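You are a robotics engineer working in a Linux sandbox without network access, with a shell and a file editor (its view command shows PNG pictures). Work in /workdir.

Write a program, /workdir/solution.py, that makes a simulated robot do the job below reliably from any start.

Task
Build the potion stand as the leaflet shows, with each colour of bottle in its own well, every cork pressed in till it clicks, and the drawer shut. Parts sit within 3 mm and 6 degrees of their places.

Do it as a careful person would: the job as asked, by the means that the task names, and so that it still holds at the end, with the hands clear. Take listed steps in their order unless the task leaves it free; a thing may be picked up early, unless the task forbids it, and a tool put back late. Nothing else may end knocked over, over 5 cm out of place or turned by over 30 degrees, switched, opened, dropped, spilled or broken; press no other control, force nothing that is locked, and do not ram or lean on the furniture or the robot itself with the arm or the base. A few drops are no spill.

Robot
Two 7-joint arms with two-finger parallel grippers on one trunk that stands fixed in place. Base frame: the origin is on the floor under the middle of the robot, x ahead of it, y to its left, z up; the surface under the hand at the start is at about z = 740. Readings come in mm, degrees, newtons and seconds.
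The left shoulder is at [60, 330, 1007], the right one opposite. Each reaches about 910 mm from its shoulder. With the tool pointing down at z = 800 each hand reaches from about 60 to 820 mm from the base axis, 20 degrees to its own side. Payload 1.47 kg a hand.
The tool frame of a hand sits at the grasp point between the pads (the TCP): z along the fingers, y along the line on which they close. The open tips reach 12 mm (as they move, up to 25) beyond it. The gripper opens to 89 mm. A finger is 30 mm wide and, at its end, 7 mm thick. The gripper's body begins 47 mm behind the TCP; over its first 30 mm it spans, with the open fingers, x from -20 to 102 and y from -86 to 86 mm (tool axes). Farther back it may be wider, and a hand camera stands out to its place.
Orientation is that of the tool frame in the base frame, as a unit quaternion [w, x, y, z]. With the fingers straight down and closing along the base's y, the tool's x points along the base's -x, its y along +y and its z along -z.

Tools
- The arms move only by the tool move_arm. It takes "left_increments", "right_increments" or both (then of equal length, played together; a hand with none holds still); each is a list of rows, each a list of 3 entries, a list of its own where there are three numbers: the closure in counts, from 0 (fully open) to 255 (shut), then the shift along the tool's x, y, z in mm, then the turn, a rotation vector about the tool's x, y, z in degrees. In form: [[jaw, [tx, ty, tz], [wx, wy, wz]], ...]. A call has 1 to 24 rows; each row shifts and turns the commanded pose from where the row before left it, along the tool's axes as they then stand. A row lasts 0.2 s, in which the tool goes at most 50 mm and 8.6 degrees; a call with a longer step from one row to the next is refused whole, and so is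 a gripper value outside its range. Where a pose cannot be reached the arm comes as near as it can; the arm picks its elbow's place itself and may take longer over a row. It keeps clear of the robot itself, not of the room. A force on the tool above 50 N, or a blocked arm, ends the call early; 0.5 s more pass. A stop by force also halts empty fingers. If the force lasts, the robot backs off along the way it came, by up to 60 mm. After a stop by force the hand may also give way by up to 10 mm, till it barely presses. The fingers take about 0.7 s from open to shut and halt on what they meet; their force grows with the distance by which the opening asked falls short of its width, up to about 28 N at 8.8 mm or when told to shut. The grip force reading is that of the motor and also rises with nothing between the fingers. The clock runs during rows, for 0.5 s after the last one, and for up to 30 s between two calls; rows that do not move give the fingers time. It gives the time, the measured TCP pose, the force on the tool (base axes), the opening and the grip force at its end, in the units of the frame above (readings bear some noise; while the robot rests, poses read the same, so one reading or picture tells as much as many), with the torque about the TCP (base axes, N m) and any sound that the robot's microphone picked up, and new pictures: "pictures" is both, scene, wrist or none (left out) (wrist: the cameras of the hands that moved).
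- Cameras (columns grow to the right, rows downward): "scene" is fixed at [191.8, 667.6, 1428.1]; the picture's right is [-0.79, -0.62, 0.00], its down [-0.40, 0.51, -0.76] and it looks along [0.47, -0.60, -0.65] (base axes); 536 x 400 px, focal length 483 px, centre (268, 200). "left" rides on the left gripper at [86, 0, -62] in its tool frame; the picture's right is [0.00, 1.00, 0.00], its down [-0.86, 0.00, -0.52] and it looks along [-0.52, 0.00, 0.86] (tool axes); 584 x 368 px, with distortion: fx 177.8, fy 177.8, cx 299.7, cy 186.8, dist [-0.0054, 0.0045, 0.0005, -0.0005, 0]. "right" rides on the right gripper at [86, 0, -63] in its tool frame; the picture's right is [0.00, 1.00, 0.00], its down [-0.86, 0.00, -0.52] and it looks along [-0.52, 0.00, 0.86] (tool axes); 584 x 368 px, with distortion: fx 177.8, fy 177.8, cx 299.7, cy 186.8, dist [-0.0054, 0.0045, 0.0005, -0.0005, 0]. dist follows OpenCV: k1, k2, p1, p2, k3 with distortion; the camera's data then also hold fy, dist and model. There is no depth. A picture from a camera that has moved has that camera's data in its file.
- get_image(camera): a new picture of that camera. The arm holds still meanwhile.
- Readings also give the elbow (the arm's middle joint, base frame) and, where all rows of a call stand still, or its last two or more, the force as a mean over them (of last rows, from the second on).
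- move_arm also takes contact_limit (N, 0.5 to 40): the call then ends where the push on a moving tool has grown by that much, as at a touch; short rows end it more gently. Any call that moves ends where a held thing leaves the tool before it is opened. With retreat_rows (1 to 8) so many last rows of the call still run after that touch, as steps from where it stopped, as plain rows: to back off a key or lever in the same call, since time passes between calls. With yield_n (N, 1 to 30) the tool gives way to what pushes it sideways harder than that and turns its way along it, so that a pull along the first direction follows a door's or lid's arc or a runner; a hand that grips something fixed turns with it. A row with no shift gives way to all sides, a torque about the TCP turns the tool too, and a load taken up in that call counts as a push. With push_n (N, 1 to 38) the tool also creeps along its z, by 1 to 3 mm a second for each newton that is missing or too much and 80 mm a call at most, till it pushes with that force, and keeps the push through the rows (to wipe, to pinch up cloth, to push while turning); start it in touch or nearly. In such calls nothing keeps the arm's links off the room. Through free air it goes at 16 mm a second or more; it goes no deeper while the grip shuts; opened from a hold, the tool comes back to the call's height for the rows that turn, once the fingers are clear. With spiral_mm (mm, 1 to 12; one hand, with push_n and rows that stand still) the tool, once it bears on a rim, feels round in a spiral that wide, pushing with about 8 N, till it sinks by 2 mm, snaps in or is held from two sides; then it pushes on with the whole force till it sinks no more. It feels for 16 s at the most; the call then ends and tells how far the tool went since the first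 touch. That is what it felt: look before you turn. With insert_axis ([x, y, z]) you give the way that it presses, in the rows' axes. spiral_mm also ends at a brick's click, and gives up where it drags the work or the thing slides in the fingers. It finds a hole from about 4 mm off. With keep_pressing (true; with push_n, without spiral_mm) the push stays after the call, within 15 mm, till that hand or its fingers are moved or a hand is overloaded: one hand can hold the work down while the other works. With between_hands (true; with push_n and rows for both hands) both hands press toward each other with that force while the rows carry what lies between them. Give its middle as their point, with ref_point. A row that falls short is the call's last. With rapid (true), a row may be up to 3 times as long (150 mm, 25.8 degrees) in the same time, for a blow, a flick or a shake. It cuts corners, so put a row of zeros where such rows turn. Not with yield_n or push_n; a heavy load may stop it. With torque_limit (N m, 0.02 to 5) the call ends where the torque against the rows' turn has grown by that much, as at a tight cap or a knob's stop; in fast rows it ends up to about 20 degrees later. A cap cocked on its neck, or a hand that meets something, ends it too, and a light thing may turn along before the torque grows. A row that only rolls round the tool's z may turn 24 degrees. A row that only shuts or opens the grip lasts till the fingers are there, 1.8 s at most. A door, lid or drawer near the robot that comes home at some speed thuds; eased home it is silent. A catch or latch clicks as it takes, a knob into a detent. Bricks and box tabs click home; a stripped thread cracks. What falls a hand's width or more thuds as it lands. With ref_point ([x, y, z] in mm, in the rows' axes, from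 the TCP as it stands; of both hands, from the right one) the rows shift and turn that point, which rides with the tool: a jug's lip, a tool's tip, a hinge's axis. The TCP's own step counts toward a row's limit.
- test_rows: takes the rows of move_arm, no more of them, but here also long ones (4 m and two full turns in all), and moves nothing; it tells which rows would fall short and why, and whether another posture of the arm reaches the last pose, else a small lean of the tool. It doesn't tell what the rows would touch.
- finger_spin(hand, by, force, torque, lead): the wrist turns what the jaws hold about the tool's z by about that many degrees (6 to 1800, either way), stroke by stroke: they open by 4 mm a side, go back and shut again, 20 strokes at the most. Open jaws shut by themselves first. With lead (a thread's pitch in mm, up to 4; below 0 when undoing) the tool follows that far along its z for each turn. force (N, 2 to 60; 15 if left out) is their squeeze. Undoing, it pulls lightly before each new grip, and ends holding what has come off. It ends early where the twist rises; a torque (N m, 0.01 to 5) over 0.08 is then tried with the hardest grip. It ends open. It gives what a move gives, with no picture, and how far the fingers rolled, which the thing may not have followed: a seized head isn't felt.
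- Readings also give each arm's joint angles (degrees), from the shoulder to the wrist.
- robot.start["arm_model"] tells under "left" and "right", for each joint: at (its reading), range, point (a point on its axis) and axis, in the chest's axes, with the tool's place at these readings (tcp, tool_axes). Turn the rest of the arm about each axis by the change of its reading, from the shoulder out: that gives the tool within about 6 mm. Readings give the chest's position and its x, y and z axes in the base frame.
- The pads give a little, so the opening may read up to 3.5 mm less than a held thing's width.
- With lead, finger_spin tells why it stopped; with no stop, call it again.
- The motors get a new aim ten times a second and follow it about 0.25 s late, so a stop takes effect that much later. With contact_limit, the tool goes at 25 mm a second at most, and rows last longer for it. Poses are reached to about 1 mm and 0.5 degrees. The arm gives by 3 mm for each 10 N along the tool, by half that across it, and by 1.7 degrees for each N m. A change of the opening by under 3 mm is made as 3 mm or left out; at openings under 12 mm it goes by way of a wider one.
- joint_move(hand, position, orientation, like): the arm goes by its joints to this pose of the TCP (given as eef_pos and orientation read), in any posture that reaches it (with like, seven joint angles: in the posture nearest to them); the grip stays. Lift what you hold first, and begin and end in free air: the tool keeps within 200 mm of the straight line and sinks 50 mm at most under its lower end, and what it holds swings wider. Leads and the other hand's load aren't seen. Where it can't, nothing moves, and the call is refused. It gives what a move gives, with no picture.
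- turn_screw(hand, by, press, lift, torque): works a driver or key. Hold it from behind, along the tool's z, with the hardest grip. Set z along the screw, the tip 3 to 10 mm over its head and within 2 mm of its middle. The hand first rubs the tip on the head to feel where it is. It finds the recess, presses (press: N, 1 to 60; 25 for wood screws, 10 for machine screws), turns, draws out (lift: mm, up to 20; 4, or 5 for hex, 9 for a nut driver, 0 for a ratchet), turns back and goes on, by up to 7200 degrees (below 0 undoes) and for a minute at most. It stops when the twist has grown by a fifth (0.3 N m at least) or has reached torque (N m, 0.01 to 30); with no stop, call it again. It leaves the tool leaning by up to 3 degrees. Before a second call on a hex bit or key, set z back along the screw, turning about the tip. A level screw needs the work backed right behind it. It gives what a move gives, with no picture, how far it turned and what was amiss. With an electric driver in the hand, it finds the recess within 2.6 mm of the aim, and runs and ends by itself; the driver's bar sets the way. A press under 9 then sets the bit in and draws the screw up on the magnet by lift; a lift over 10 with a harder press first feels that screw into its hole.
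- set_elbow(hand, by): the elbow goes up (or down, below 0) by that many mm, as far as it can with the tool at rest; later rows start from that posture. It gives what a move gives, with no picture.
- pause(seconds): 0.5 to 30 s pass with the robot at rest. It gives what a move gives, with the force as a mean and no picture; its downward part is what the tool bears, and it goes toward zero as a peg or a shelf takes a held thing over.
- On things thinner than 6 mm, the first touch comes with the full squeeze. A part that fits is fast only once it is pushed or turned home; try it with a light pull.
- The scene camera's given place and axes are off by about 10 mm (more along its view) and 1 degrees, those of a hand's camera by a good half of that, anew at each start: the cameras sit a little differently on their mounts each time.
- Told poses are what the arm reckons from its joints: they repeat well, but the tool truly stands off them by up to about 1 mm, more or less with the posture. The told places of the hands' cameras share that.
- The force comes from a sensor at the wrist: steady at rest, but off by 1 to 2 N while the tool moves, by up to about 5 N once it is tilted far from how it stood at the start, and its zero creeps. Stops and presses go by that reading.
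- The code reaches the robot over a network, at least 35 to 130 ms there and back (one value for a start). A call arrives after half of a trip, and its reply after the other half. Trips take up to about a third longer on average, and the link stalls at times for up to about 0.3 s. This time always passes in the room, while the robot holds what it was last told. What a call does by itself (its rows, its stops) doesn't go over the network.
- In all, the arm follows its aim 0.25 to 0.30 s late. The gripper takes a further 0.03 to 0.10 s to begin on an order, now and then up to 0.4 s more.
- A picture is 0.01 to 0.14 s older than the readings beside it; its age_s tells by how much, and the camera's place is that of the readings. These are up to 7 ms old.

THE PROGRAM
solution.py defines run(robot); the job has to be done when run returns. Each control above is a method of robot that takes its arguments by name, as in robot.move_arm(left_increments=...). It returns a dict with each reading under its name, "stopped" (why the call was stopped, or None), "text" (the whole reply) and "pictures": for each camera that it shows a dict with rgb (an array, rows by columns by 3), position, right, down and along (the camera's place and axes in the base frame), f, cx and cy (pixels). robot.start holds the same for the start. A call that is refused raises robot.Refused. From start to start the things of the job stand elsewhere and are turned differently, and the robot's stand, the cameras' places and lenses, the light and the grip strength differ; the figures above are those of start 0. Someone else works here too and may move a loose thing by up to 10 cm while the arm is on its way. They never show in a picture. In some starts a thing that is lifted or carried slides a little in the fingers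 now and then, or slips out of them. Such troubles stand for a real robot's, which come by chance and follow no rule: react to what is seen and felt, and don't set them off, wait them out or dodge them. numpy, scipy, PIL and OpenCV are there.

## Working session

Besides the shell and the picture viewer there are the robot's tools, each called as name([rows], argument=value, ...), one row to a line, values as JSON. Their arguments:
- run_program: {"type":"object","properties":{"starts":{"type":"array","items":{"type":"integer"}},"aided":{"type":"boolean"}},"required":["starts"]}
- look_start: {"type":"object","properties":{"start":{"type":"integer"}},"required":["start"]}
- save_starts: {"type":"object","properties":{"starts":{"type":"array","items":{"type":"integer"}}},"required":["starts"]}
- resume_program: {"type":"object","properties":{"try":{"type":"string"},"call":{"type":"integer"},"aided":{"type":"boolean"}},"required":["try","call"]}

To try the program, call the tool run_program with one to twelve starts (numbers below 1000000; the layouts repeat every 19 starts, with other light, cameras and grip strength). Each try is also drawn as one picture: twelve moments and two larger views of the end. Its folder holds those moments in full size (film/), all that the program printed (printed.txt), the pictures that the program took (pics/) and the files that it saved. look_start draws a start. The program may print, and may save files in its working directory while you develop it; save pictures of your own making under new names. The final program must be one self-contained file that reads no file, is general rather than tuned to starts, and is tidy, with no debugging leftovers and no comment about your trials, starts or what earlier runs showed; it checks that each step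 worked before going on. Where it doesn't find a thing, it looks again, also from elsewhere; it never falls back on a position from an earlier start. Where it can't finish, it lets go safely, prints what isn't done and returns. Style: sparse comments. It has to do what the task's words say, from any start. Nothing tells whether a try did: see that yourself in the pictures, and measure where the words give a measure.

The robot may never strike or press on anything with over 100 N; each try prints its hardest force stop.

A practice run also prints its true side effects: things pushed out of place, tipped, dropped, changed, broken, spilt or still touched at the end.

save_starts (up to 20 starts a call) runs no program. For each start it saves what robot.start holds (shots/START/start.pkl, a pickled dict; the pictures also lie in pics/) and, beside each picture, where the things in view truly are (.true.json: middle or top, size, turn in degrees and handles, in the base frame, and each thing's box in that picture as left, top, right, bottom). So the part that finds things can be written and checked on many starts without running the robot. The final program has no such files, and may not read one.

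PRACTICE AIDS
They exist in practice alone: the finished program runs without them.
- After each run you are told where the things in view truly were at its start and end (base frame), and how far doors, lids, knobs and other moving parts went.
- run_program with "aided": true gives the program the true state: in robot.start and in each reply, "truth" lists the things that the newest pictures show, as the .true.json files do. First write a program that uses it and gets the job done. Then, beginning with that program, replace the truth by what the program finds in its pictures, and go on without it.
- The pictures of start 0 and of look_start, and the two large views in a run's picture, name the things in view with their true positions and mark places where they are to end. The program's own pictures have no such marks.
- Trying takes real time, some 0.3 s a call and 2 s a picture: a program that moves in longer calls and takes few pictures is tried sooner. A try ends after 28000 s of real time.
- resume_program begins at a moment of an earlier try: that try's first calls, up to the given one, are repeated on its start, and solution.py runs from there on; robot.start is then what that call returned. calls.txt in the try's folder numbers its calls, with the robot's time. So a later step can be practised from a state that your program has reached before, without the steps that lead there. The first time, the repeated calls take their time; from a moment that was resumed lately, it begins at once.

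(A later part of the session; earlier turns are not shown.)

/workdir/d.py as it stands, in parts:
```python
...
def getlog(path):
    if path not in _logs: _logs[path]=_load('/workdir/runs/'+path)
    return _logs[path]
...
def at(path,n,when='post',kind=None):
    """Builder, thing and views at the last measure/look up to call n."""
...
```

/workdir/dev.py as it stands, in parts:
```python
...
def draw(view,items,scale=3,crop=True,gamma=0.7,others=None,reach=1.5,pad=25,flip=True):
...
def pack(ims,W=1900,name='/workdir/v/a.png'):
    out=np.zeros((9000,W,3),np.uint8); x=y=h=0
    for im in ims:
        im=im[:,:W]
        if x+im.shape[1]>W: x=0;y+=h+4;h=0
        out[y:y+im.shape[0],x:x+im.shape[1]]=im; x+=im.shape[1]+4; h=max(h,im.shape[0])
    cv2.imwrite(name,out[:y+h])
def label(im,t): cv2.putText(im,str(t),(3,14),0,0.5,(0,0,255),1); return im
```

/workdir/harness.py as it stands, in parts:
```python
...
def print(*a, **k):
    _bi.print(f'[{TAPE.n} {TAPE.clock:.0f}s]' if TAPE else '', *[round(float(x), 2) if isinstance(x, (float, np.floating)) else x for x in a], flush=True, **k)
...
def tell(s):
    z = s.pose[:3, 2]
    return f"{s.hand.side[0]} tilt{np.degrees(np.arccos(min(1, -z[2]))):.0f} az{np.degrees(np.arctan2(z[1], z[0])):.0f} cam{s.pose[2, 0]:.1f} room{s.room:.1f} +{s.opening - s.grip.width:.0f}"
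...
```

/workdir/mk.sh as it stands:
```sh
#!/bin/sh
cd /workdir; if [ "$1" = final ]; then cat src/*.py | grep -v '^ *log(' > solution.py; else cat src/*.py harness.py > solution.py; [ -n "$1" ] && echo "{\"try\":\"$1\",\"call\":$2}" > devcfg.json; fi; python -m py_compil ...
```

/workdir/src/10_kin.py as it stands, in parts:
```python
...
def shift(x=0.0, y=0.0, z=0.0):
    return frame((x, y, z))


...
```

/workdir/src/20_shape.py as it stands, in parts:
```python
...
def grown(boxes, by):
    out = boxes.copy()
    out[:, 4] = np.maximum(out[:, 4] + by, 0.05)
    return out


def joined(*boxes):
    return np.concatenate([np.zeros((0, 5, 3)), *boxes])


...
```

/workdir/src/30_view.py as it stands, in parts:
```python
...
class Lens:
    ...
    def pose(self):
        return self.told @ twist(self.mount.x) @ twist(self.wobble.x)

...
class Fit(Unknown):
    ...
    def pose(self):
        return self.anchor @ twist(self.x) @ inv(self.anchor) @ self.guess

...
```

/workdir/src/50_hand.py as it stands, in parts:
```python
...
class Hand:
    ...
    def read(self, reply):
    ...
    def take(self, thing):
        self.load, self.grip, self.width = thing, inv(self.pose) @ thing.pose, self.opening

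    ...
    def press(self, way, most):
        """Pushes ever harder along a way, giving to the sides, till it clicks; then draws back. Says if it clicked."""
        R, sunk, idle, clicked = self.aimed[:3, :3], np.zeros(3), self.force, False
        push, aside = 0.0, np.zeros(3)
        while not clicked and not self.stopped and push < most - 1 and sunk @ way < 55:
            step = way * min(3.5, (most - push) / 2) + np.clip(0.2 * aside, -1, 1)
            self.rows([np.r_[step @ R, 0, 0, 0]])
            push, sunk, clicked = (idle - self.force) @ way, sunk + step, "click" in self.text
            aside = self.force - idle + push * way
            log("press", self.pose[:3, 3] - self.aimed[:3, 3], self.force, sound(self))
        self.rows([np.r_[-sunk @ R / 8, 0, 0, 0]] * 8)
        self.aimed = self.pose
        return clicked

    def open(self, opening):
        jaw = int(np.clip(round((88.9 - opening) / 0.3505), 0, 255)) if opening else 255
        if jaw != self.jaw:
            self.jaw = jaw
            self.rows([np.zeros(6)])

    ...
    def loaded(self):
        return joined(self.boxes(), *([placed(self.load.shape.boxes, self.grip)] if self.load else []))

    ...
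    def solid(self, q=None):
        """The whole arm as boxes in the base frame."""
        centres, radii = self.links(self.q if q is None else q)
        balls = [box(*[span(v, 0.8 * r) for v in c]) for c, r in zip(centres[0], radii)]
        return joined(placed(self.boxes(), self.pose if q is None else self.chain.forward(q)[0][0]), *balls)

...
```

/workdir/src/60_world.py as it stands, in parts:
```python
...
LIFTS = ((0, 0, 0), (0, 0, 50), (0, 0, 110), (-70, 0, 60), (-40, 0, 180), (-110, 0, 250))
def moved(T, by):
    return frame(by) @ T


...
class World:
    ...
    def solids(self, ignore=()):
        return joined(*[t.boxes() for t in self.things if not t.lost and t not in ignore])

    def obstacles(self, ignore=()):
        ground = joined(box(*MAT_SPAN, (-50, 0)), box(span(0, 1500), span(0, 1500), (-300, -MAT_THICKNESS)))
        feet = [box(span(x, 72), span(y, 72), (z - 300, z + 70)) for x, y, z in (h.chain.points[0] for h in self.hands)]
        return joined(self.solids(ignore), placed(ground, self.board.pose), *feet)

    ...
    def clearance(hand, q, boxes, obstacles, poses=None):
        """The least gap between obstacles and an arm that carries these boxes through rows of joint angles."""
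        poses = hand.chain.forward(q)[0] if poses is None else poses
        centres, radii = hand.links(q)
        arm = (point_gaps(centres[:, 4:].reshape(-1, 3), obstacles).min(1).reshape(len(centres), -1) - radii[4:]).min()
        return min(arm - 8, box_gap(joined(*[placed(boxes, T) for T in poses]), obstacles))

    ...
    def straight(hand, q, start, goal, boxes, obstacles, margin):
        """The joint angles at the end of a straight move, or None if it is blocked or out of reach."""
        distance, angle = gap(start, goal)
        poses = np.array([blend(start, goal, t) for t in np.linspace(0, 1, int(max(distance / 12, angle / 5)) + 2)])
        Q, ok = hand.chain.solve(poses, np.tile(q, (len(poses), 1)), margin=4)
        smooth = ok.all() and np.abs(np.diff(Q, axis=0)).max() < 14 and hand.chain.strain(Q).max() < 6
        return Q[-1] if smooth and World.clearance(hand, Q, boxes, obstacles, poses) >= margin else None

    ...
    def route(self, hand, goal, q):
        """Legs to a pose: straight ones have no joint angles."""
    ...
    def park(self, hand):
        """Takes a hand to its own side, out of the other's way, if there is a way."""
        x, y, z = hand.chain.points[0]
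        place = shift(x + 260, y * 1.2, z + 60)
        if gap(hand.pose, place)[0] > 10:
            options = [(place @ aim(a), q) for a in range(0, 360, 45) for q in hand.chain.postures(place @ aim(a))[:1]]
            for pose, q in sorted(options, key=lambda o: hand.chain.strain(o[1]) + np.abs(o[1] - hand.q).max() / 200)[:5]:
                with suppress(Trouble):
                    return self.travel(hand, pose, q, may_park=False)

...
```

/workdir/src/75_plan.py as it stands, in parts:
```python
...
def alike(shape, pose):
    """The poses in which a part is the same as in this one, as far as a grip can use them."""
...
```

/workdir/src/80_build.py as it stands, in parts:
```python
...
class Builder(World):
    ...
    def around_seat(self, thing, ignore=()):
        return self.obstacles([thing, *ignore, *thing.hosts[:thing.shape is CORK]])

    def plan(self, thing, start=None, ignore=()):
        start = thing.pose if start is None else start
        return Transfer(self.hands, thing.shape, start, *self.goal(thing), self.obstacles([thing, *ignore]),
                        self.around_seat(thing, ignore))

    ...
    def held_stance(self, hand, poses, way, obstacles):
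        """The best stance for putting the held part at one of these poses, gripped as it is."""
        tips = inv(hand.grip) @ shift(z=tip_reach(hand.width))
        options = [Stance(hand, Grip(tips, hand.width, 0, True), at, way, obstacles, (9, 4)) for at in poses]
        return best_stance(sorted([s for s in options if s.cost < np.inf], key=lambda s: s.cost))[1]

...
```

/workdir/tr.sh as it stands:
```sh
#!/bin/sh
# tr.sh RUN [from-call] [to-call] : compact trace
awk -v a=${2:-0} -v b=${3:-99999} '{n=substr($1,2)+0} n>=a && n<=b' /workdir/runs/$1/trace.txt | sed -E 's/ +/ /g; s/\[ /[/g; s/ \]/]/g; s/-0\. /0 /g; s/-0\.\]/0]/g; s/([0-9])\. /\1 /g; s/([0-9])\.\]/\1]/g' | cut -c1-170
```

```bash
cd /workdir && ./tr.sh 018_start4 480 800 | grep -v -E "part|confirm|watch" | head -90; ./tr.sh 018_start2 400 430
```

```text
[486 761s] closed 14.4 14.6 [0 0.1 0.2 0.2 0.2 0]
[487 763s] insert l tilt45 az-0 cam-0.7 room8.0 +9
[488 763s] REFUSED left 4 [34 21.4 -2 125 -50.5 60.7 142] [24.9 11.5 4.8 113.8 -58.3 25 -102.8]
[498 783s] measure 0.77 2073 0.73 34 [0.4 -0.1 0.3 0 0.1 0] [-0.5 -0.2 0 0.1 -1.7 0]
[502 787s] measure 0.77 2182 0.73 42 [0.1 -0.2 0.3 0 0 0] [0.4 0.3 0.7 0.2 -1.5 -0.4]
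[505 793s] peck [0 0 -1.2 0.2 0.2 -0.1] [0 0.5 0.7] False
[507 793s] measure 0.77 2216 0.74 29 [0.1 -0.1 0.2 0.1 0.1 0] [0.2 0.3 0.5 0 -1.2 -0.2]
[507 793s] short [-1.5]
[509 797s] shove l tilt0 az141 cam0.0 room8.0 +2
[515 806s] touch [0.2 -0.3 2.8] [-0.7 0.4 0.9] []
[521 812s] measure 0.74 2048 0.68 57 [-0.3 -0.2 0.2 0 0 0] [0.1 0.2 0.9 0.2 -0.4 0]
[521 812s] sits cork of the yellow bottle [0.4 0.2 1.4 0.2 -0.4 -0.1]
[521 812s] pick cork of the pink bottle r tilt30 az24 cam-0.5 room1.4 +16
[533 836s] closed 14.8 14.6 [0.1 -0.3 -0.7 0.1 0.2 0]
[534 837s] insert r tilt60 az40 cam0.9 room8.0 +9
[535 837s] REFUSED right 4 [47.5 28.2 4.2 115.7 -59.7 16.9 -99.1] [10.7 19.9 7.8 121.5 -44.9 -25.6 28.1]
[538 841s] REFUSED right 3 [27.5 24.2 7.6 118.5 -52.4 -4.2 -36] [10.7 19.9 7.8 121.5 -44.9 -25.6 28.1]
[547 854s] measure 0.7 1582 0.66 55 [-0.2 -0.2 0.6 0 -0.1 0] [-1.2 0.2 -2.2 0.1 -2.5 0.4]
[551 859s] measure 0.7 1570 0.67 55 [-0.2 0 0.4 0 -0.1 0.1] [-0.5 0.1 0 0.1 -0.6 0.4]
[554 865s] peck [-0.3 0.1 -2.1 0 -0.2 0.1] [-0.3 0.8 0.6] False
[556 865s] measure 0.7 1559 0.72 45 [-0.3 0.1 0.4 0 -0.1 0] [0.3 0.4 0.7 -0.1 3 0]
[556 865s] short [-1.8]
[558 869s] shove l tilt0 az25 cam-0.0 room8.0 +2
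[568 888s] touch [0 -0.4 2.9] [-0.5 0.3 0.9] []
[574 894s] measure 0.74 1207 0.73 19 [0 0.3 0.6 0 0 -0.1] [1 0.2 0.6 -0.1 0 -0.1]
[574 894s] sits cork of the pink bottle [0.3 0.1 0.4 -0.1 -0.1 0]
[574 894s] pick cork of the green bottle l tilt30 az-151 cam-0.5 room1.1 +16
[582 908s] closed 14.4 14.6 [-0.4 -0.2 0.3 0 0.1 0.1]
[583 910s] insert l tilt60 az0 cam0.9 room7.0 +9
[587 917s] REFUSED left 4 [22.3 18.6 0.6 100.1 56.7 22.3 -29.1] [55.1 14.5 1 104.6 105.4 -48.5 -76.1]
[590 920s] REFUSED left 3 [38.9 16.2 0.3 103.6 76.6 -13 -47.9] [55.1 14.5 1 104.6 105.4 -48.5 -76.1]
[601 935s] measure 0.72 1820 0.72 49 [0.6 0.2 0.4 0 0 -0.1] [0.5 0.4 -0.1 -0.1 -0.7 0.2]
[605 939s] measure 0.71 1963 0.77 41 [0.2 0.2 0.4 0 0 -0.1] [-0.6 -0.3 0.2 0 0.9 -0.3]
[608 944s] peck [0.4 -0.3 -0.6 0.1 -0.2 -0.2] [-0.8 0.4 0.6] False
[610 944s] measure 0.7 1975 0.82 37 [0 0.2 0.5 0 0 -0.1] [0.3 -0.1 0 0 2 -0.1]
[610 944s] short [0.1]
[612 949s] shove l tilt0 az2 cam-0.0 room8.0 +2
[622 966s] touch [0.7 0 3] [-0.5 0.3 0.7] []
[628 972s] measure 0.79 944 0.79 26 [-0.6 0.1 0.2 0 -0.1 0] [0 0.1 2.4 -0.2 -5.9 -0.9]
[628 972s] sits cork of the green bottle [0.7 0.4 2.6 -0.2 -5.9 -0.9]
[634 984s] measure 0.75 1426 0.79 38 [0.4 0.2 0.6 0 0 -0.1] [-0.1 0.3 0.2 -1.4 1.1 0.5]
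[634 984s] sits cork of the green bottle [0.1 0.4 2.4 -1.6 -4.9 -0.2]
[638 993s] measure 0.73 2290 0.71 80 [-0.3 0.3 0.7 0 0 -0.1] [-0.1 0.2 -1 2.3 4.1 0.2]
[638 993s] sits cork of the green bottle [0.2 0.3 1.5 0.8 -0.8 0.1]
[638 993s] pick cork of the red bottle l tilt30 az176 cam0.5 room1.0 +16
[649 1011s] closed 14.4 14.6 [-0.2 -0.3 0.7 0.2 -0.1 0]
[650 1012s] insert l tilt60 az-60 cam-0.9 room7.6 +9
[654 1019s] REFUSED left 4 [12.6 19 1.5 99.6 -46.4 22.1 -133.9] [3.7 11.6 -1.1 108.9 -104.5 -49.2 -106.1]
[655 1019s] REFUSED left 3 [12.6 19 1.5 99.6 -46.4 22.1 -133.9] [8.1 15.3 0.2 104.3 -75.4 -13.6 -120]
[660 1024s] REFUSED left 3 [6.9 15.3 1.7 104.4 -74.6 -13.2 -121.2] [3.7 11.6 -1.1 108.9 -104.5 -49.2 -106.1]
[669 1037s] measure 0.72 1920 0.65 66 [-0.6 0.2 0.9 0 -0.1 0.1] [0.7 -0.3 0.1 0.2 1.5 -0.1]
[673 1041s] measure 0.72 1614 0.65 64 [-0.2 0.3 0.8 0 -0.1 0] [0.1 0.2 -0.1 0.1 -0.5 -0.3]
[676 1047s] peck [0.3 0.1 -1.1 0.2 -0.1 -0.3] [-0.8 -0.2 0.8] False
[678 1047s] measure 0.71 1529 0.65 17 [-0.3 0.4 0.7 0 -0.1 0] [13.4 0.7 6.7 -0.3 -4.8 0]
[678 1047s] short [-15.5]
[680 1051s] shove l tilt0 az-19 cam-0.0 room8.0 +2
[690 1069s] touch [0.6 0 2.4] [-0.7 0.4 0.7] []
[696 1074s] measure 0.78 1034 0.8 26 [0 0.3 0.2 0 0 0] [0.9 0.2 0.8 0.4 -5.6 0.5]
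[696 1074s] sits cork of the red bottle [1.4 0.2 1.7 0.4 -5.7 0.6]
[702 1087s] measure 0.71 1118 0.77 37 [0.5 0 0.6 0 0 0] [0 -0.4 0.3 -1.3 2.5 0]
[702 1087s] sits cork of the red bottle [0.9 -0.3 1.5 -0.9 -3.2 0.7]
[702 1087s] pick cork of the blue bottle l tilt6 az148 cam-0.0 room1.4 +16
[709 1102s] closed 21.6 20.7 [-0.3 0.1 0.1 -0.1 0.1 0]
[710 1103s] set down l tilt0 az45 cam-0.0 room1.8 +9 [547.7 163.5 753.1]
[722 1125s] found cork of the blue bottle [547.6 163.3 751.4] [-0.7 -0.7 -0.1] 0.75 0.59
[722 1125s] pick cork of the blue bottle r tilt45 az48 cam0.7 room1.0 +16
[734 1144s] closed 14.8 14.6 [-0.4 -0.3 0.1 -0.1 0 0]
[735 1146s] insert r tilt45 az60 cam-0.7 room7.8 +9
[747 1165s] measure 0.73 2530 0.72 45 [-0.1 0.1 0.7 0 0 0.1] [2.2 0.2 -1.4 -0.2 -0.9 0.1]
[751 1170s] measure 0.72 2267 0.74 47 [-0.2 -0.2 0.7 0 0 -0.1] [-0.2 -0.2 -0.2 0.3 1.8 -0.1]
[754 1172s] measure 0.72 2267 0.75 49 [0 -0.1 0.7 0 0 0] [-0.1 0.1 0 0.1 0.3 -0.1]
[757 1178s] peck [-0.2 -0.1 -1.8 0.2 -0.1 0] [-0.1 0.2 0.5] False
[759 1178s] measure 0.72 2127 0.53 30 [0.1 0 0.8 0 0 0] [0.2 -0.2 0.7 -0.1 -0.9 0.2]
[759 1178s] short [-2.4]
[761 1182s] shove r tilt0 az-115 cam0.0 room8.0 +2
[771 1202s] touch [0.4 0.3 2] [0.1 0.1 1.2] []
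[777 1207s] measure 0.74 1291 0.79 21 [0.1 -0.1 0.2 0 0 -0.1] [0.5 -0.6 -0.2 0 -0.3 -0.1]
[777 1207s] sits cork of the blue bottle [0.2 -0.3 0.7 -0.1 -0.2 0]
[400 617s] part [71 0 0 0 0 0 0]
[400 617s] measure 0.69 1670 0.73 75 [0.1 0.3 0.6 -0.1 0 -0.2] [-0.1 -0.2 0 0.6 0.4 0.6]
[400 617s] short [-0.3]
[404 620s] part [63 66 65]
[404 620s] measure 0.7 2076 0.7 120 [0.1 0.3 0.7 0 0.1 -0.2] [1.8 -0.7 0.1 -1.4 -1.7 -0.1]
[404 620s] sits red bottle [1.8 -0.6 0.1 -1.5 -1.7 -0.1]
[404 620s] pick blue bottle l tilt45 az-1 cam0.7 room1.4 +16
[415 639s] confirm 0.77 65 [0 1.1 -0.1 0 -0.2 -0.4]
[418 643s] closed 23.2 23.2 [-0.2 -0.2 0 0.1 -0.1 0]
[419 645s] insert l tilt45 az41 cam-0.7 room1.5 +9
[419 645s] TROUBLE no clear way for the left hand
[419 645s] insert l tilt45 az41 cam-0.7 room1.6 +9
[419 645s] TROUBLE no clear way for the left hand
[419 645s] insert l tilt45 az41 cam-0.7 room1.6 +9
[419 645s] TROUBLE no clear way for the left hand
[419 645s] insert l tilt45 az41 cam-0.7 room1.6 +9
[419 645s] TROUBLE no clear way for the left hand
[419 645s] insert l tilt45 az41 cam-0.7 room1.6 +9
[419 645s] TROUBLE no clear way for the left hand
[419 645s] insert l tilt45 az41 cam-0.7 room1.6 +9
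[419 645s] TROUBLE no clear way for the left hand
[419 645s] insert l tilt45 az41 cam-0.7 room1.6 +9
[419 645s] TROUBLE no clear way for the left hand
[419 645s] insert l tilt45 az41 cam-0.7 room1.6 +9
[419 645s] TROUBLE no clear way for the left hand
```

View /workdir/runs/018_start4/film.png

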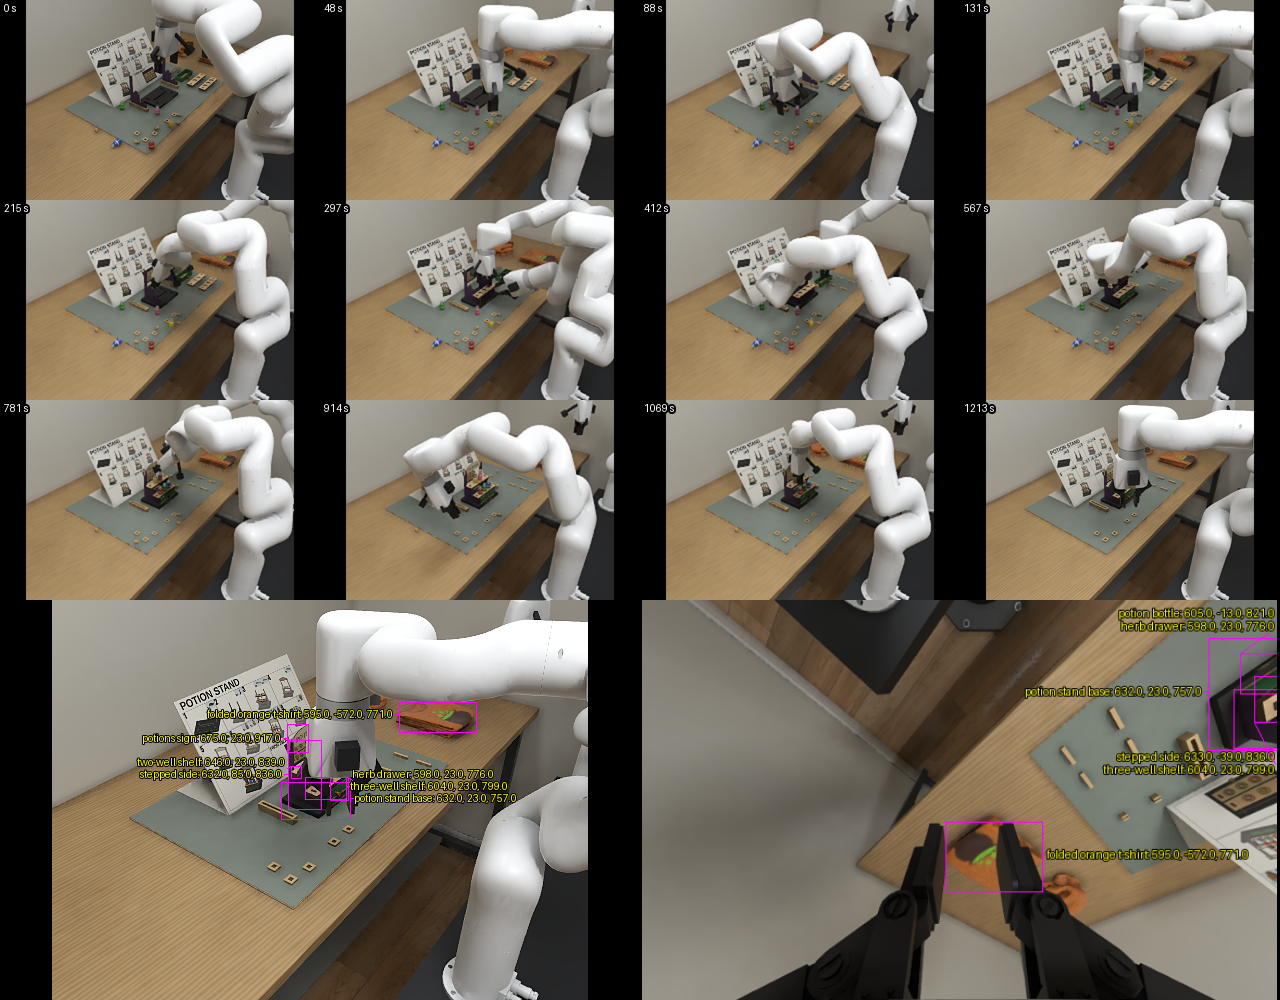

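```bash
cd /workdir && python - <<'E'
p='src/50_hand.py'; s=open(p).read()
s=s.replace("""        push, aside = 0.0, np.zeros(3)
        while not clicked and not self.stopped and push""","""        push, aside, self.stopped = 0.0, np.zeros(3), None
        while not clicked and not self.stopped and push""")
open(p,'w').write(s)
E
cat > t30.py <<'E'
exec(open('d.py').read())
run='018_start2'
b,_,V=at(run,415); L=getlog(run)
r=L[419][2]
for h in b.hands: h.read(r); h.aimed=h.pose
th=b.bottles[4]; h=b.left
pl=b.plan(th); _bi.print(tell(pl.pick),tell(pl.put))
r0=L[418][2]; h.read(r0); h.take(th); h.read(r)
_bi.print(h.q,h.pose[:3,3],b.right.q,b.right.pose[:3,3])
goal,way=b.goal(th)
put=b.held_stance(h,alike(th.shape,goal),way,b.around_seat(th)); _bi.print(tell(put),put.q)
before=moved(put.pose,way)
boxes=h.loaded(); obstacles=joined(b.obstacles([th]),grown(b.right.solid(),4))
for T,q in ((h.pose,h.q),(before,put.q[2])):
    m=min(4,b.clearance(h,q,boxes,obstacles,[T])-.5); _bi.print('margin',m)
    for lift in LIFTS[1:]:
        q2=b.straight(h,q,T,moved(T,lift),boxes,obstacles,m)
        _bi.print(lift,q2, None if q2 is None else b.clearance(h,q2,boxes,obstacles))
E
python t30.py
```

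```text
l tilt45 az-1 cam0.7 room1.4 +16 l tilt45 az41 cam-0.7 room1.5 +9
[ 75.1   1.2   5.4 155.6 -77.6  45.4 147. ] [231.9  23.8 795.2] [-15.7 -41.5   1.  135.7   0.6  85.8 120. ] [ 320.5 -396.2 1066.9]
l tilt48 az19 cam-0.7 room1.0 +9 (array([ 66.48,  38.33,  -0.  ,  93.93, -57.82,  60.45, -58.53]), array([ 68.96,  35.16,   1.58,  93.87, -55.65,  65.1 , -59.42]), array([ 66.39,  36.49,   0.28,  93.98, -57.08,  61.6 , -60.12]))
margin 4
(0, 0, 50) [ 75.47  -9.89   6.04 157.35 -67.64  47.64 134.56] 30.0
(0, 0, 110) [ 75.42 -21.08   7.52 156.84 -56.9   52.48 120.74] 30.0
(-70, 0, 60) [ 82.89 -12.1   14.19 156.81 -54.42  55.13 135.55] 30.0
(-40, 0, 180) [ 79.32 -30.38  13.11 152.03 -43.45  64.66 110.89] 30.0
(-110, 0, 250) [ 84.99 -32.18  20.07 140.71 -34.18  80.75 108.73] 30.0
margin 4
(0, 0, 50) [ 66.22  31.94   0.99  93.21 -55.04  65.04 -64.7 ] 18.093431226895618
(0, 0, 110) [ 66.17  27.61   1.72  90.59 -52.76  69.68 -70.35] 30.0
(-70, 0, 60) [ 71.27  27.04   3.33  98.58 -53.42  69.92 -60.16] 8.909318251802205
(-40, 0, 180) [ 69.24  21.75   3.55  88.26 -50.25  78.38 -73.96] 17.774837298196573
(-110, 0, 250) None None
```

```bash
cd /workdir && cat >> t30.py <<'E'
put=pl.put; _bi.print(put.q)
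before=moved(put.pose,way)
for T,q in ((before,put.q[2]),):
    m=min(4,b.clearance(h,q,boxes,obstacles,[T])-.5); _bi.print('margin',m)
    for lift in LIFTS[1:]:
        q2=b.straight(h,q,T,moved(T,lift),boxes,obstacles,m)
        _bi.print(lift,q2, None if q2 is None else (b.clearance(h,q2,boxes,obstacles),b.clearance(h,q2,boxes,b.obstacles([th]))))
_bi.print(b.route(h,before,put.q[2]))
E
python t30.py | tail -9
```

```text
(-110, 0, 250) None None
(array([ 66.87,  50.5 ,   0.  ,  70.87, -43.17,  79.37, -55.81]), array([ 69.53,  50.78,   0.65,  65.17, -41.94,  85.34, -57.31]), array([ 66.93,  48.95,   0.07,  70.68, -42.96,  80.72, -56.92]))
margin 3.5439293803014422
(0, 0, 50) None None
(0, 0, 110) None None
(-70, 0, 60) None None
(-40, 0, 180) None None
(-110, 0, 250) None None
None
```

```bash
cd /workdir && python - <<'E'
p='src/60_world.py'; s=open(p).read()
s=s.replace("place = shift(x + 260, y * 1.2, z + 60)","place = shift(x + 170, y * 1.7, z + 80)")
open(p,'w').write(s)
E
./mk.sh
```

```text
(no output)
```

run_program(starts=[2,6,10])

```text
start 2: the program ran to its end; ended at 625 s after 391 calls; force stops 0; side effects: none; picture: runs/019_start2/film.png
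truly, at the start (base frame, mm): potion stand base middle [480.0, -121.0, 757.0], turned -89.0 degrees; stepped side middle [506.0, 15.0, 830.0], turned 1.0 degrees; stepped side middle [513.0, -255.0, 830.0], turned 1.0 degrees; three-well shelf middle [341.0, -384.0, 760.0], turned -89.0 degrees; two-well shelf middle [416.0, -382.0, 760.0], turned -89.0 degrees; potions sign middle [566.0, -374.0, 766.0], turned -89.0 degrees; herb drawer middle [491.0, -375.0, 762.0], turned -89.0 degrees; potion bottle middle [397.0, 12.0, 769.0], turned 151.0 degrees; potion bottle middle [283.0, 161.0, 769.0], turned -64.0 degrees; potion bottle middle [247.0, 22.0, 751.0], turned -91.0 degrees; potion bottle middle [312.0, 267.0, 763.0], turned 169.0 degrees; potion bottle middle [284.0, 220.0, 769.0], turned -146.0 degrees; cork middle [413.0, 223.0, 753.0], turned -11.0 degrees; cork middle [501.0, 169.0, 753.0], turned 61.0 degrees; cork middle [366.0, 117.0, 753.0], turned -151.0 degrees; cork middle [589.0, 141.0, 753.0], turned 46.0 degrees
truly, at the end (base frame, mm): potion stand base middle [481.0, -121.0, 757.0], turned -89.0 degrees; stepped side middle [480.0, -59.0, 836.0], turned 1.0 degrees; stepped side middle [483.0, -183.0, 836.0], turned 1.0 degrees; three-well shelf middle [454.0, -122.0, 799.0], turned 91.0 degrees; two-well shelf middle [495.0, -120.0, 839.0], turned 92.0 degrees; potions sign middle [524.0, -120.0, 917.0], turned -89.0 degrees; herb drawer middle [447.0, -122.0, 776.0], turned -89.0 degrees; potion bottle middle [397.0, 12.0, 769.0], turned 151.0 degrees; potion bottle middle [454.0, -122.0, 821.0], turned -104.0 degrees; potion bottle middle [247.0, 22.0, 751.0], turned -91.0 degrees; potion bottle middle [495.0, -100.0, 861.0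], turned 91.0 degrees; cork middle [413.0, 225.0, 753.0], turned 79.0 degrees; cork middle [500.0, 169.0, 754.0], turned 151.0 degrees; cork middle [366.0, 118.0, 754.0], turned 119.0 degrees; cork middle [588.0, 142.0, 754.0], turned 136.0 degrees; cork middle [289.0, -45.0, 754.0], turned 107.0 degrees
[388 590s] no clear way for the right hand
[388 590s] no clear way for the right hand
[388 590s] no clear way for the right hand
[388 590s] no clear way for the right hand
[388 590s] no clear way for the right hand
[388 590s] no clear way for the right hand
[388 590s] no clear way for the right hand
[388 590s] no clear way for the right hand
[391 625s] not done: ['red bottle', 'blue bottle', 'cork of the yellow bottle', 'cork of the pink bottle', 'cork of the green bottle', 'cork of the red bottle', 'cork of the blue bottle']
[391 625s] real time 881.85 cpu 331.01

start 6: the program ran to its end; ended at 1389 s after 898 calls; force stops 0; side effects: none; picture: runs/019_start6/film.png
truly, at the start (base frame, mm): potion stand base middle [611.0, -65.0, 757.0], turned -91.0 degrees; stepped side middle [643.0, 70.0, 830.0], turned -1.0 degrees; stepped side middle [639.0, -200.0, 830.0], turned -1.0 degrees; three-well shelf middle [462.0, -323.0, 760.0], turned -91.0 degrees; two-well shelf middle [537.0, -324.0, 760.0], turned -91.0 degrees; potions sign middle [687.0, -321.0, 766.0], turned -91.0 degrees; herb drawer middle [433.0, -61.0, 762.0], turned 127.0 degrees; potion bottle middle [563.0, 325.0, 752.0], turned 1.0 degrees; potion bottle middle [691.0, 108.0, 769.0], turned 143.0 degrees; potion bottle middle [745.0, 179.0, 769.0], turned 17.0 degrees; potion bottle middle [546.0, 186.0, 769.0], turned 16.0 degrees; potion bottle middle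 [675.0, 284.0, 769.0], turned 76.0 degrees; cork middle [541.0, 58.0, 753.0], turned -156.0 degrees; cork middle [432.0, 50.0, 753.0], turned 15.0 degrees; cork middle [398.0, 295.0, 747.0], turned -160.0 degrees; cork middle [608.0, 274.0, 753.0], turned -37.0 degrees
truly, at the end (base frame, mm): potion stand base middle [615.0, -63.0, 757.0], turned -91.0 degrees; potions sign middle [657.0, -64.0, 917.0], turned -91.0 degrees
[657 960s] the cork of the pink bottle doesn't sit right
[679 1019s] the cork of the pink bottle has shifted too far in the fingers
[894 1353s] no grip for the cork of the blue bottle
[894 1353s] no grip for the cork of the blue bottle
[894 1353s] no grip for the cork of the blue bottle
[894 1353s] no grip for the cork of the blue bottle
[894 1353s] no grip for the cork of the blue bottle
[894 1353s] no grip for the cork of the blue bottle
[894 1353s] no grip for the cork of the blue bottle
[894 1353s] no grip for the cork of the blue bottle
[898 1389s] not done: ['cork of the blue bottle']
[898 1389s] real time 3314.98 cpu 2014.0

start 10: the program ran to its end; ended at 504 s after 266 calls; force stops 0; side effects: none; picture: runs/019_start10/film.png
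truly, at the start (base frame, mm): potion stand base middle [556.0, 30.0, 757.0], turned -89.0 degrees; stepped side middle [583.0, 165.0, 830.0], turned 1.0 degrees; stepped side middle [588.0, -105.0, 830.0], turned 1.0 degrees; three-well shelf middle [416.0, -233.0, 760.0], turned -89.0 degrees; two-well shelf middle [491.0, -232.0, 760.0], turned -89.0 degrees; potions sign middle [641.0, -224.0, 766.0], turned -89.0 degrees; herb drawer middle [566.0, -225.0, 762.0], turned -89.0 degrees; potion bottle middle [587.0, 372.0, 769.0], turned -11.0 degrees; potion bottle middle [645.0, 271.0, 769.0], turned 101.0 degrees; potion bottle middle [317.0, 255.0, 751.0], turned 92.0 degrees; potion bottle middle [573.0, 206.0, 769.0], turned -154.0 degrees; potion bottle middle [677.0, 312.0, 769.0], turned 167.0 degrees; cork middle [351.0, 295.0, 753.0], turned -83.0 degrees; cork middle [444.0, 176.0, 753.0], turned 26.0 degrees; cork middle [539.0, 373.0, 753.0], turned -73.0 degrees; cork middle [608.0, 314.0, 753.0], turned -48.0 degrees
truly, at the end (base frame, mm): potion stand base middle [556.0, 30.0, 757.0], turned -89.0 degrees; stepped side middle [554.0, 92.0, 836.0], turned 1.0 degrees; stepped side middle [557.0, -32.0, 836.0], turned 1.0 degrees; three-well shelf middle [527.0, 30.0, 799.0], turned -89.0 degrees; two-well shelf middle [494.0, -230.0, 760.0], turned -89.0 degrees; potions sign middle [641.0, -224.0, 766.0], turned -89.0 degrees; herb drawer middle [509.0, 249.0, 762.0], turned 180.0 degrees; potion bottle middle [587.0, 372.0, 769.0], turned -11.0 degrees; potion bottle middle [645.0, 271.0, 769.0], turned 101.0 degrees; potion bottle middle [317.0, 255.0, 751.0], turned 92.0 degrees; potion bottle middle [573.0, 206.0, 769.0], turned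 -154.0 degrees; potion bottle middle [677.0, 312.0, 769.0], turned 167.0 degrees; cork middle [350.0, 295.0, 753.0], turned -91.0 degrees; cork middle [444.0, 176.0, 754.0], turned 26.0 degrees; cork middle [539.0, 373.0, 754.0], turned -73.0 degrees; cork middle [608.0, 314.0, 754.0], turned -48.0 degrees
[186 311s] the two-well shelf slipped out of the right hand
[266 504s] not done: ['two-well shelf', 'sign', 'drawer', 'yellow bottle', 'pink bottle', 'green bottle', 'red bottle', 'blue bottle', 'cork of the yellow bottle', 'cork of the pink bottle', 'cork of the green bottle', 'cork of the red bottle', 'cork of the blue bottle']
[266 504s] real time 608.56 cpu 201.55
```

```bash
cd /workdir && ./tr.sh 019_start6 540 900 | grep -v -E "part|confirm|watch|REFUSED" | head -120 | cut -c1-150
```

```text
[541 813s] touch [0.6 0.1 1.4] [0.4 0.5 1.8] []
[542 814s] press [0.5 0 -0.2] [0.5 0.4 4.8] []
[543 815s] press [0.5 0.4 -0.3] [-1.2 -0.5 9.7] []
[544 816s] press [0.8 0.8 -0.3] [-1.9 -0.8 13.4] []
[545 816s] press [0.8 1 -0.7] [-2.6 -0.9 17] []
[546 817s] press [1.5 0.7 -2] [-1 -0.2 19.5] ['heard: snap']
[547 818s] press [1.6 1.2 -2.2] [-1.2 -0.5 23.1] []
[548 819s] press [1.6 1.8 -2.1] [-1.4 -0.6 26.5] []
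[549 820s] press [1.9 2.3 -2.2] [-2.2 -0.8 31.3] []
[550 821s] press [2.1 2.5 -2.6] [-2.5 -0.5 34.5] []
[551 822s] press [1.9 2.5 -2.7] [-2.3 -0.2 37.5] []
[552 822s] press [2.3 2.9 -2.8] [-3.5 -0.9 42.3] []
[553 823s] press [2.4 3.3 -2.7] [-3.9 -1.3 45.8] []
[554 825s] press [2.6 4.1 -0.8] [-0.6 -0.2 4.8] ['stops so far: 1']
[560 830s] measure 0.72 1314 0.71 26 [0.7 0.7 0.3 0 0.1 -0.3] [1.2 1 -0.5 -0.1 0.1 -0.3]
[560 830s] sits cork of the yellow bottle [-0.9 0.2 0.6 -0.1 0 -0.2]
[560 830s] pick cork of the pink bottle l tilt30 az-50 cam0.5 room1.8 +16
[567 843s] closed 14.7 14.6 [0.1 -0.6 -0.3 0 0 -0.1] stops so far: 1
[568 844s] insert l tilt60 az-21 cam-0.9 room4.8 +9
[592 875s] measure 0.68 1933 0.46 50 [0.8 0.1 0.8 0 0.1 -0.2] [0.1 -0.2 0.5 0.1 1.8 0]
[596 878s] measure 0.67 1764 0.65 21 [0.5 0.3 0.8 0 0.1 -0.1] [19.7 -0.5 10.8 0.2 1.5 0.1]
[600 882s] measure 0.67 1819 0.59 15 [0.3 0.5 0.9 0 0.1 -0.2] [20.8 0 10.8 0 0.8 0.1]
[604 886s] measure 0.68 1802 0.43 85 [0.4 0.5 0.8 0 0.1 -0.2] [-1.5 0.4 -0.4 -0.6 -4.1 0.6]
[608 892s] peck [0.4 -0.1 -1.1 0.2 -0.1 -0.2] [-0.2 0.5 -0.1] False stops so far: 1
[610 892s] measure 0.66 1896 0.51 56 [0.3 0.5 0.9 0 0.1 -0.2] [2.9 0.4 4 -0.3 -0.4 0.2]
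[610 892s] short [-5.7]
[612 896s] shove r tilt0 az175 cam-0.0 room7.5 +2
[622 916s] touch [0.2 -0.3 -2.2] [0.6 -0.2 0.9] ['stops so far: 1']
[623 917s] press [0.3 -0.1 -3] [0.6 -0.4 0.8] ['stops so far: 1']
[624 917s] press [0.3 -0.2 -7.1] [0.7 -0.2 1] ['stops so far: 1']
[625 918s] press [0.6 0 -10.4] [0.6 -0.5 1.4] ['stops so far: 1']
[626 919s] press [0.6 0.2 -10.5] [-0.1 -0.6 5.8] ['stops so far: 1']
[627 920s] press [0.7 0.8 -10.6] [-1.5 -1 9.8] ['stops so far: 1']
[628 921s] press [0.8 1.2 -10.6] [-1.4 -0.9 13.3] ['stops so far: 1']
[629 922s] press [1.3 1.6 -10.8] [-2.1 -1.1 17.9] ['stops so far: 1']
[630 922s] press [1.4 1.3 -10.8] [-2.2 -0.9 21.6] ['stops so far: 1']
[631 923s] press [1.6 1.9 -10.9] [-2.9 -1.4 26.3] ['stops so far: 1']
[632 924s] press [1.5 2.1 -11] [-2.8 -1.1 29.5] ['stops so far: 1']
[633 925s] press [1.9 2.8 -11.2] [-4 -1.2 33.5] ['stops so far: 1']
[634 926s] press [1.6 2.8 -11.3] [-3.2 -1.2 38.1] ['stops so far: 1']
[635 927s] press [1.8 3.2 -11.4] [-4.1 -1.7 42] ['stops so far: 1']
[636 928s] press [1.5 3.2 -11.4] [-3.6 -1.4 44.9] ['stops so far: 1']
[637 928s] press [1.6 3.2 -11.5] [-3.8 -1.5 46] ['stops so far: 1']
[643 934s] measure 0.74 707 0.51 6 [-0.2 0.7 0.4 0 0 0.1] [1.7 15.1 0.9 -2 -0.3 0.1]
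[643 934s] sits cork of the pink bottle [2.5 14.3 1.7 -2 -0.2 0.1]
[651 950s] measure 0.65 1886 0.47 57 [0.7 0.1 0.8 0 0 0] [-12.4 2.8 -12.2 4.8 -4.2 -0.6]
[651 950s] sits cork of the pink bottle [-10.7 17.1 -9.6 2.8 -4.4 -0.8]
[657 960s] measure 0.63 2434 0.67 45 [1 0 0.5 -0.1 0.1 -0.2] [11.4 -17.5 -3.3 0 6.1 0.7]
[657 960s] sits cork of the pink bottle [-0.5 -0.3 -11.4 2.8 1.7 -0.2]
[657 960s] TROUBLE the cork of the pink bottle doesn't sit right
[657 960s] pick cork of the pink bottle l tilt0 az10 cam0.0 room1.6 +16
[664 998s] closed 14.7 14.6 [0 0.2 0.1 0.2 0 -0.1] stops so far: 1
[665 1000s] insert l tilt90 az-1 cam-1.0 room3.1 +9
[679 1019s] measure 0.7 1610 0.5 63 [1 1.5 0.8 0 0.1 -0.1] [0.3 -0.3 1.7 0 8.3 -0.1]
[679 1019s] TROUBLE the cork of the pink bottle has shifted too far in the fingers
[679 1019s] set down l tilt8 az-45 cam-0.1 room1.4 +9 [525.6 117.5 753.5]
[694 1050s] found cork of the blue bottle [528.3 116.8 751.9] [0.7 -0.7 0] 0.57 0.44
[694 1050s] pick cork of the pink bottle l tilt0 az138 cam-0.0 room1.3 +16
[701 1089s] closed 14.7 14.6 [0.1 -0.2 -0.2 0 -0.1 -0.1] stops so far: 1
[702 1091s] insert l tilt90 az-1 cam1.0 room3.6 +9
[713 1103s] measure 0.69 1178 0.71 38 [0.2 -0.4 -0.1 0 0 0.2] [-0.3 0.6 -1.8 -0.1 0.5 -0.1]
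[717 1108s] measure 0.7 1206 0.66 34 [0.1 -0.1 -0.1 0 0 0.1] [0 0.1 -0.6 0 1.3 -0.2]
[720 1114s] peck [-0.5 0.4 -1.1 0 0.1 0.3] [0.1 1 -0.5] False stops so far: 1
[722 1114s] measure 0.69 1234 0.53 23 [0.1 0.1 -0.1 0 0 0.1] [-0.5 0.5 0.2 0 -0.3 -0.3]
[722 1114s] short [-1.6]
[724 1117s] shove r tilt0 az-2 cam0.0 room7.1 +2
[730 1130s] touch [0.6 0.1 3.5] [0.7 -0.3 1.8] ['stops so far: 1']
[731 1131s] press [0.7 0.2 -0.4] [0 -0.7 6.4] ['stops so far: 1']
[732 1132s] press [1.3 -0.1 -0.7] [-0.4 -0.7 10.2] ['stops so far: 1']
[733 1132s] press [1.2 0.3 -0.8] [-0.6 -1.3 13.4] ['stops so far: 1']
[734 1133s] press [1.6 0.3 -0.8] [-2.5 -1.6 18] ['stops so far: 1']
[735 1134s] press [1.6 0.4 -0.9] [-3.5 -1.9 22.8] ['stops so far: 1']
[736 1135s] press [1.2 1 -1] [-3.5 -2.1 26] ['stops so far: 1']
[737 1136s] press [1.7 0.9 -2.4] [-1.8 -1.1 28] ['heard: snap', 'stops so far: 1']
[738 1137s] press [2 1.3 -2.5] [-2.3 -1.1 31.4] ['stops so far: 1']
[739 1138s] press [2 1.7 -2.7] [-2.8 -1.4 35.9] ['stops so far: 1']
[740 1138s] press [1.7 2.2 -2.8] [-2.9 -1.3 38.9] ['stops so far: 1']
[741 1139s] press [2 2.2 -3] [-3.8 -1.4 43.5] ['stops so far: 1']
[742 1140s] press [1.9 2.5 -3.1] [-3.7 -1.2 45.5] ['stops so far: 1']
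[743 1141s] press [1.5 2.3 -3.1] [-2.7 -0.9 46.9] ['stops so far: 1']
[749 1146s] measure 0.66 1234 0.72 32 [0 0.3 0.7 0 0 0] [0.1 -0.1 1.1 0.1 -0.1 0]
[749 1146s] sits cork of the pink bottle [-0.4 -0.2 -0.2 0.1 -0.1 0.1]
[749 1146s] pick cork of the green bottle l tilt45 az-68 cam0.7 room1.8 +16
[765 1177s] closed 14.5 14.6 [0.1 -0.3 0.2 -0.2 -0.2 0.1] stops so far: 1
[766 1178s] insert l tilt45 az-1 cam-0.7 room8.0 +9
[774 1191s] measure 0.64 1950 0.6 61 [0.5 0 1.1 0 0.1 0] [0.2 0.2 -0.8 -0.4 -0.1 0.2]
[778 1195s] measure 0.6 1751 0.67 24 [0.4 0.3 0.9 0 0.1 -0.1] [15.9 -0.2 16.4 0 3.4 0.2]
[782 1200s] measure 0.62 1898 0.72 44 [0.1 0.2 1.1 0 0.1 -0.1] [13.3 -0.7 15.7 0.5 7 -0.1]
[786 1204s] measure 0.62 1933 0.63 44 [0.1 0 1.1 0 0.1 0] [16.4 -0.5 14.1 0.6 1.6 -0.3]
[791 1214s] peck [0 -0.5 -2.3 -0.2 0 0] [-0.3 1 -0.1] False stops so far: 1
[793 1214s] measure 0.63 1865 0.59 44 [0 0.4 1.1 0 0.1 -0.2] [7.4 -0.3 7.5 0.4 0.7 -0.2]
[793 1214s] short [-12.6]
[795 1219s] shove r tilt0 az-152 cam0.0 room8.0 +2
[805 1236s] touch [0.3 -0.2 -2.1] [1 -0.1 1.6] ['stops so far: 1']
[806 1237s] press [0.6 0 -3.8] [0.8 -0.1 0.9] ['stops so far: 1']
[807 1238s] press [0 0.4 -7.1] [0.7 -0.2 1.4] ['stops so far: 1']
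[808 1238s] press [0.1 0 -10.5] [1 -0.2 1.6] ['stops so far: 1']
[809 1239s] press [0.3 0.2 -10.6] [-0.1 -0.7 5.7] ['stops so far: 1']
[810 1240s] press [0.4 0.4 -10.7] [-1.8 -1.5 11] ['stops so far: 1']
[811 1241s] press [0.5 0.5 -10.8] [-2.7 -2 14.8] ['stops so far: 1']
[812 1242s] press [0.8 0.7 -10.8] [-3.7 -2.4 19.8] ['stops so far: 1']
[813 1243s] press [0.8 0.8 -10.9] [-3.7 -2.5 23.8] ['stops so far: 1']
[814 1244s] press [0.8 0.8 -11] [-3.9 -2.7 27.8] ['stops so far: 1']
[815 1244s] press [0.8 0.9 -11] [-5.1 -3.1 32.9] ['stops so far: 1']
[816 1245s] press [0.8 1 -11.1] [-4.2 -2.7 36.1] ['stops so far: 1']
[817 1246s] press [0.7 1 -11.2] [-5.1 -3.1 41.1] ['stops so far: 1']
[818 1247s] press [0.7 1.1 -11.2] [-5.3 -3.2 45.1] ['stops so far: 1']
[819 1248s] press [0.6 1.1 -11.3] [-4 -2.7 46.2] ['stops so far: 1']
[820 1249s] press [0.5 0.9 -11.3] [-2.9 -1.9 46.9] ['stops so far: 1']
[826 1254s] measure 0.75 1048 0.67 24 [1.4 1 0.5 -0.1 0.1 -0.1] [-1 0.7 -8.4 0.2 -0.3 -0.1]
[826 1254s] sits cork of the green bottle [-2.6 -0.3 -7.7 0.2 -0.3 -0.1]
[833 1263s] measure 0.69 1811 0.45 67 [0.4 0.4 0.7 -0.1 0.2 0] [2.3 0.3 9.2 -2.1 1.7 0.4]
[833 1263s] sits cork of the green bottle [-0.7 -0.4 1.5 -1.9 1.3 0.3]
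[833 1263s] pick cork of the red bottle l tilt45 az-156 cam0.7 room1.3 +5
[845 1289s] closed 14.7 14.6 [0.4 -0.6 0.2 0 0.1 0] stops so far: 1
[846 1291s] insert l tilt45 az-1 cam-0.7 room3.6 +9
[854 1303s] measure 0.61 2015 0.55 63 [-0.5 0.1 1.1 -0.1 0 -0.2] [0 -0.2 -0.9 -0.4 2.6 0.6]
[858 1308s] measure 0.61 1794 0.63 60 [0.1 0.7 1.1 -0.1 0.1 -0.3] [0.1 0 -0.4 -0.6 -1 0.7]
[861 1314s] peck [-0.2 -0.1 -1.4 -0.1 -0.2 0.1] [-0.4 0.9 0.1] False stops so far: 1
[863 1314s] measure 0.61 1682 0.78 32 [0.1 0.6 1 -0.1 0 -0.2] [1.2 0.7 0.9 -0.2 -1.9 -0.4]
```

```bash
cd /workdir && ./tr.sh 019_start10 165 270 | cut -c1-170; ./tr.sh 019_start2 380 389 | head -8
```

```text
[166 285s] part [83 0 0 0 0 0 0]
[166 285s] measure 0.76 676 0.84 363 [0.1 -0.2 0.3 0.1 0 0.1] [0.2 0.5 0 0.1 -0.1 0]
[169 291s] peck [-0.2 -0.7 0.5 0.1 0.3 0] [-1 -0.5 2.2] False
[171 291s] part [83 0 0 0 0 0 0]
[171 291s] measure 0.76 601 0.84 325 [-0.2 0.2 0.3 0 0 0] [0.1 -0.2 0.1 0.3 0.1 0]
[171 291s] short [0.5 0.3]
[175 294s] part [81 0 0]
[175 294s] measure 0.78 742 0.82 400 [-0.1 0 0.3 0 0 0.1] [0.2 0.3 0.5 0.1 0.1 0]
[175 294s] sits three-well shelf [0.2 0.5 0.5 0.1 0.1 0.1]
[175 294s] pick two-well shelf r tilt0 az-39 cam0.0 room5.0 +16
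[181 304s] confirm 0.92 202 [0.1 0.3 0.1 0 0 -0.1]
[184 307s] closed 38.1 38.2 [0 -0.6 0.2 0 0.1 0.1]
[185 309s] insert r tilt0 az117 cam0.0 room2.3 +9
[186 311s] TROUBLE the two-well shelf slipped out of the right hand
[196 326s] found two-well shelf [341.8 -313.3 758.2] [-1 0.2 0.1] 0.55 0.46
[196 326s] pick drawer r tilt1 az-172 cam-0.0 room8.0 +16
[200 363s] confirm 0.69 246 [0.5 -1.5 0.4 -0.1 0.1 -0.1]
[203 366s] closed 4.1 3.8 [0.3 0 -0.2 -0.2 -0.2 0.1]
[204 368s] set down r tilt0 az0 cam0.0 room8.0 +9 [511.8 244 746.7]
[226 410s] found drawer [516.8 246.8 745.6] [0 0 1] 0.78 0.29
[226 410s] pick drawer l tilt1 az-21 cam0.0 room8.0 +16
[230 428s] confirm 0.79 265 [-0.1 0.1 0.4 -0.5 0.3 0.1]
[233 432s] closed 4.1 3.8 [0.2 -0.6 0 -0.1 -0.1 0.1]
[234 434s] set down l tilt0 az0 cam0.0 room8.0 +9 [506.9 242 746.7]
[246 452s] found drawer [503.2 241.2 745.7] [0 0 1] 0.7 0.24
[246 452s] pick drawer l tilt1 az-76 cam0.0 room8.0 +16
[250 470s] confirm 0.64 264 [1.5 0.2 0.1 -0.1 -1.2 0.4]
[253 474s] closed 4.1 3.8 [0.1 -0.2 0.5 0.1 0 -0.1]
[254 476s] set down l tilt0 az0 cam0.0 room8.0 +9 [506.9 242 746.7]
[264 491s] found drawer [505.5 241.4 745.6] [0 0 1] 0.7 0.24
[381 583s] peck [0.2 -0.1 -0.3 0.1 0.1 0.1] [-0.2 0 1.8] False
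[383 583s] part [78 0 0 0 0 0 0]
[383 583s] measure 0.72 1638 0.79 83 [-0.1 0.2 0.9 -0.1 0.1 0] [0.3 0 -0.6 -0.3 -2.3 0.1]
[383 583s] short [0.3]
[387 586s] part [69 70 70]
[387 586s] measure 0.73 1952 0.7 122 [0.1 0 0.9 0 0.1 0] [-0.1 -0.5 0 0 -0.4 0]
[387 586s] sits green bottle [-0.3 -0.4 0 0 -0.4 0]
[387 586s] pick red bottle r tilt45 az-43 cam0.7 room8.0 +16
```

```bash
cd /workdir
cat > t31.py <<'E'
exec(open('d.py').read())
run=sys.argv[1]; ims=[]
for n in map(int,sys.argv[3:]):
    b,th,V=at(run,n,'post','measure')
    for v in V:
        items=[(th.shape,th.pose)]+[(h.shape,h.pose) for h in th.hosts]
        ims.append(label(draw(v,items,scale=int(sys.argv[2]),others=b.solids([th,*th.hosts]),pad=22),n))
pack(ims,1500)
E
rm -f v/a.png; python t31.py 019_start6 4 592 596 774 778
```

```text
(no output)
```

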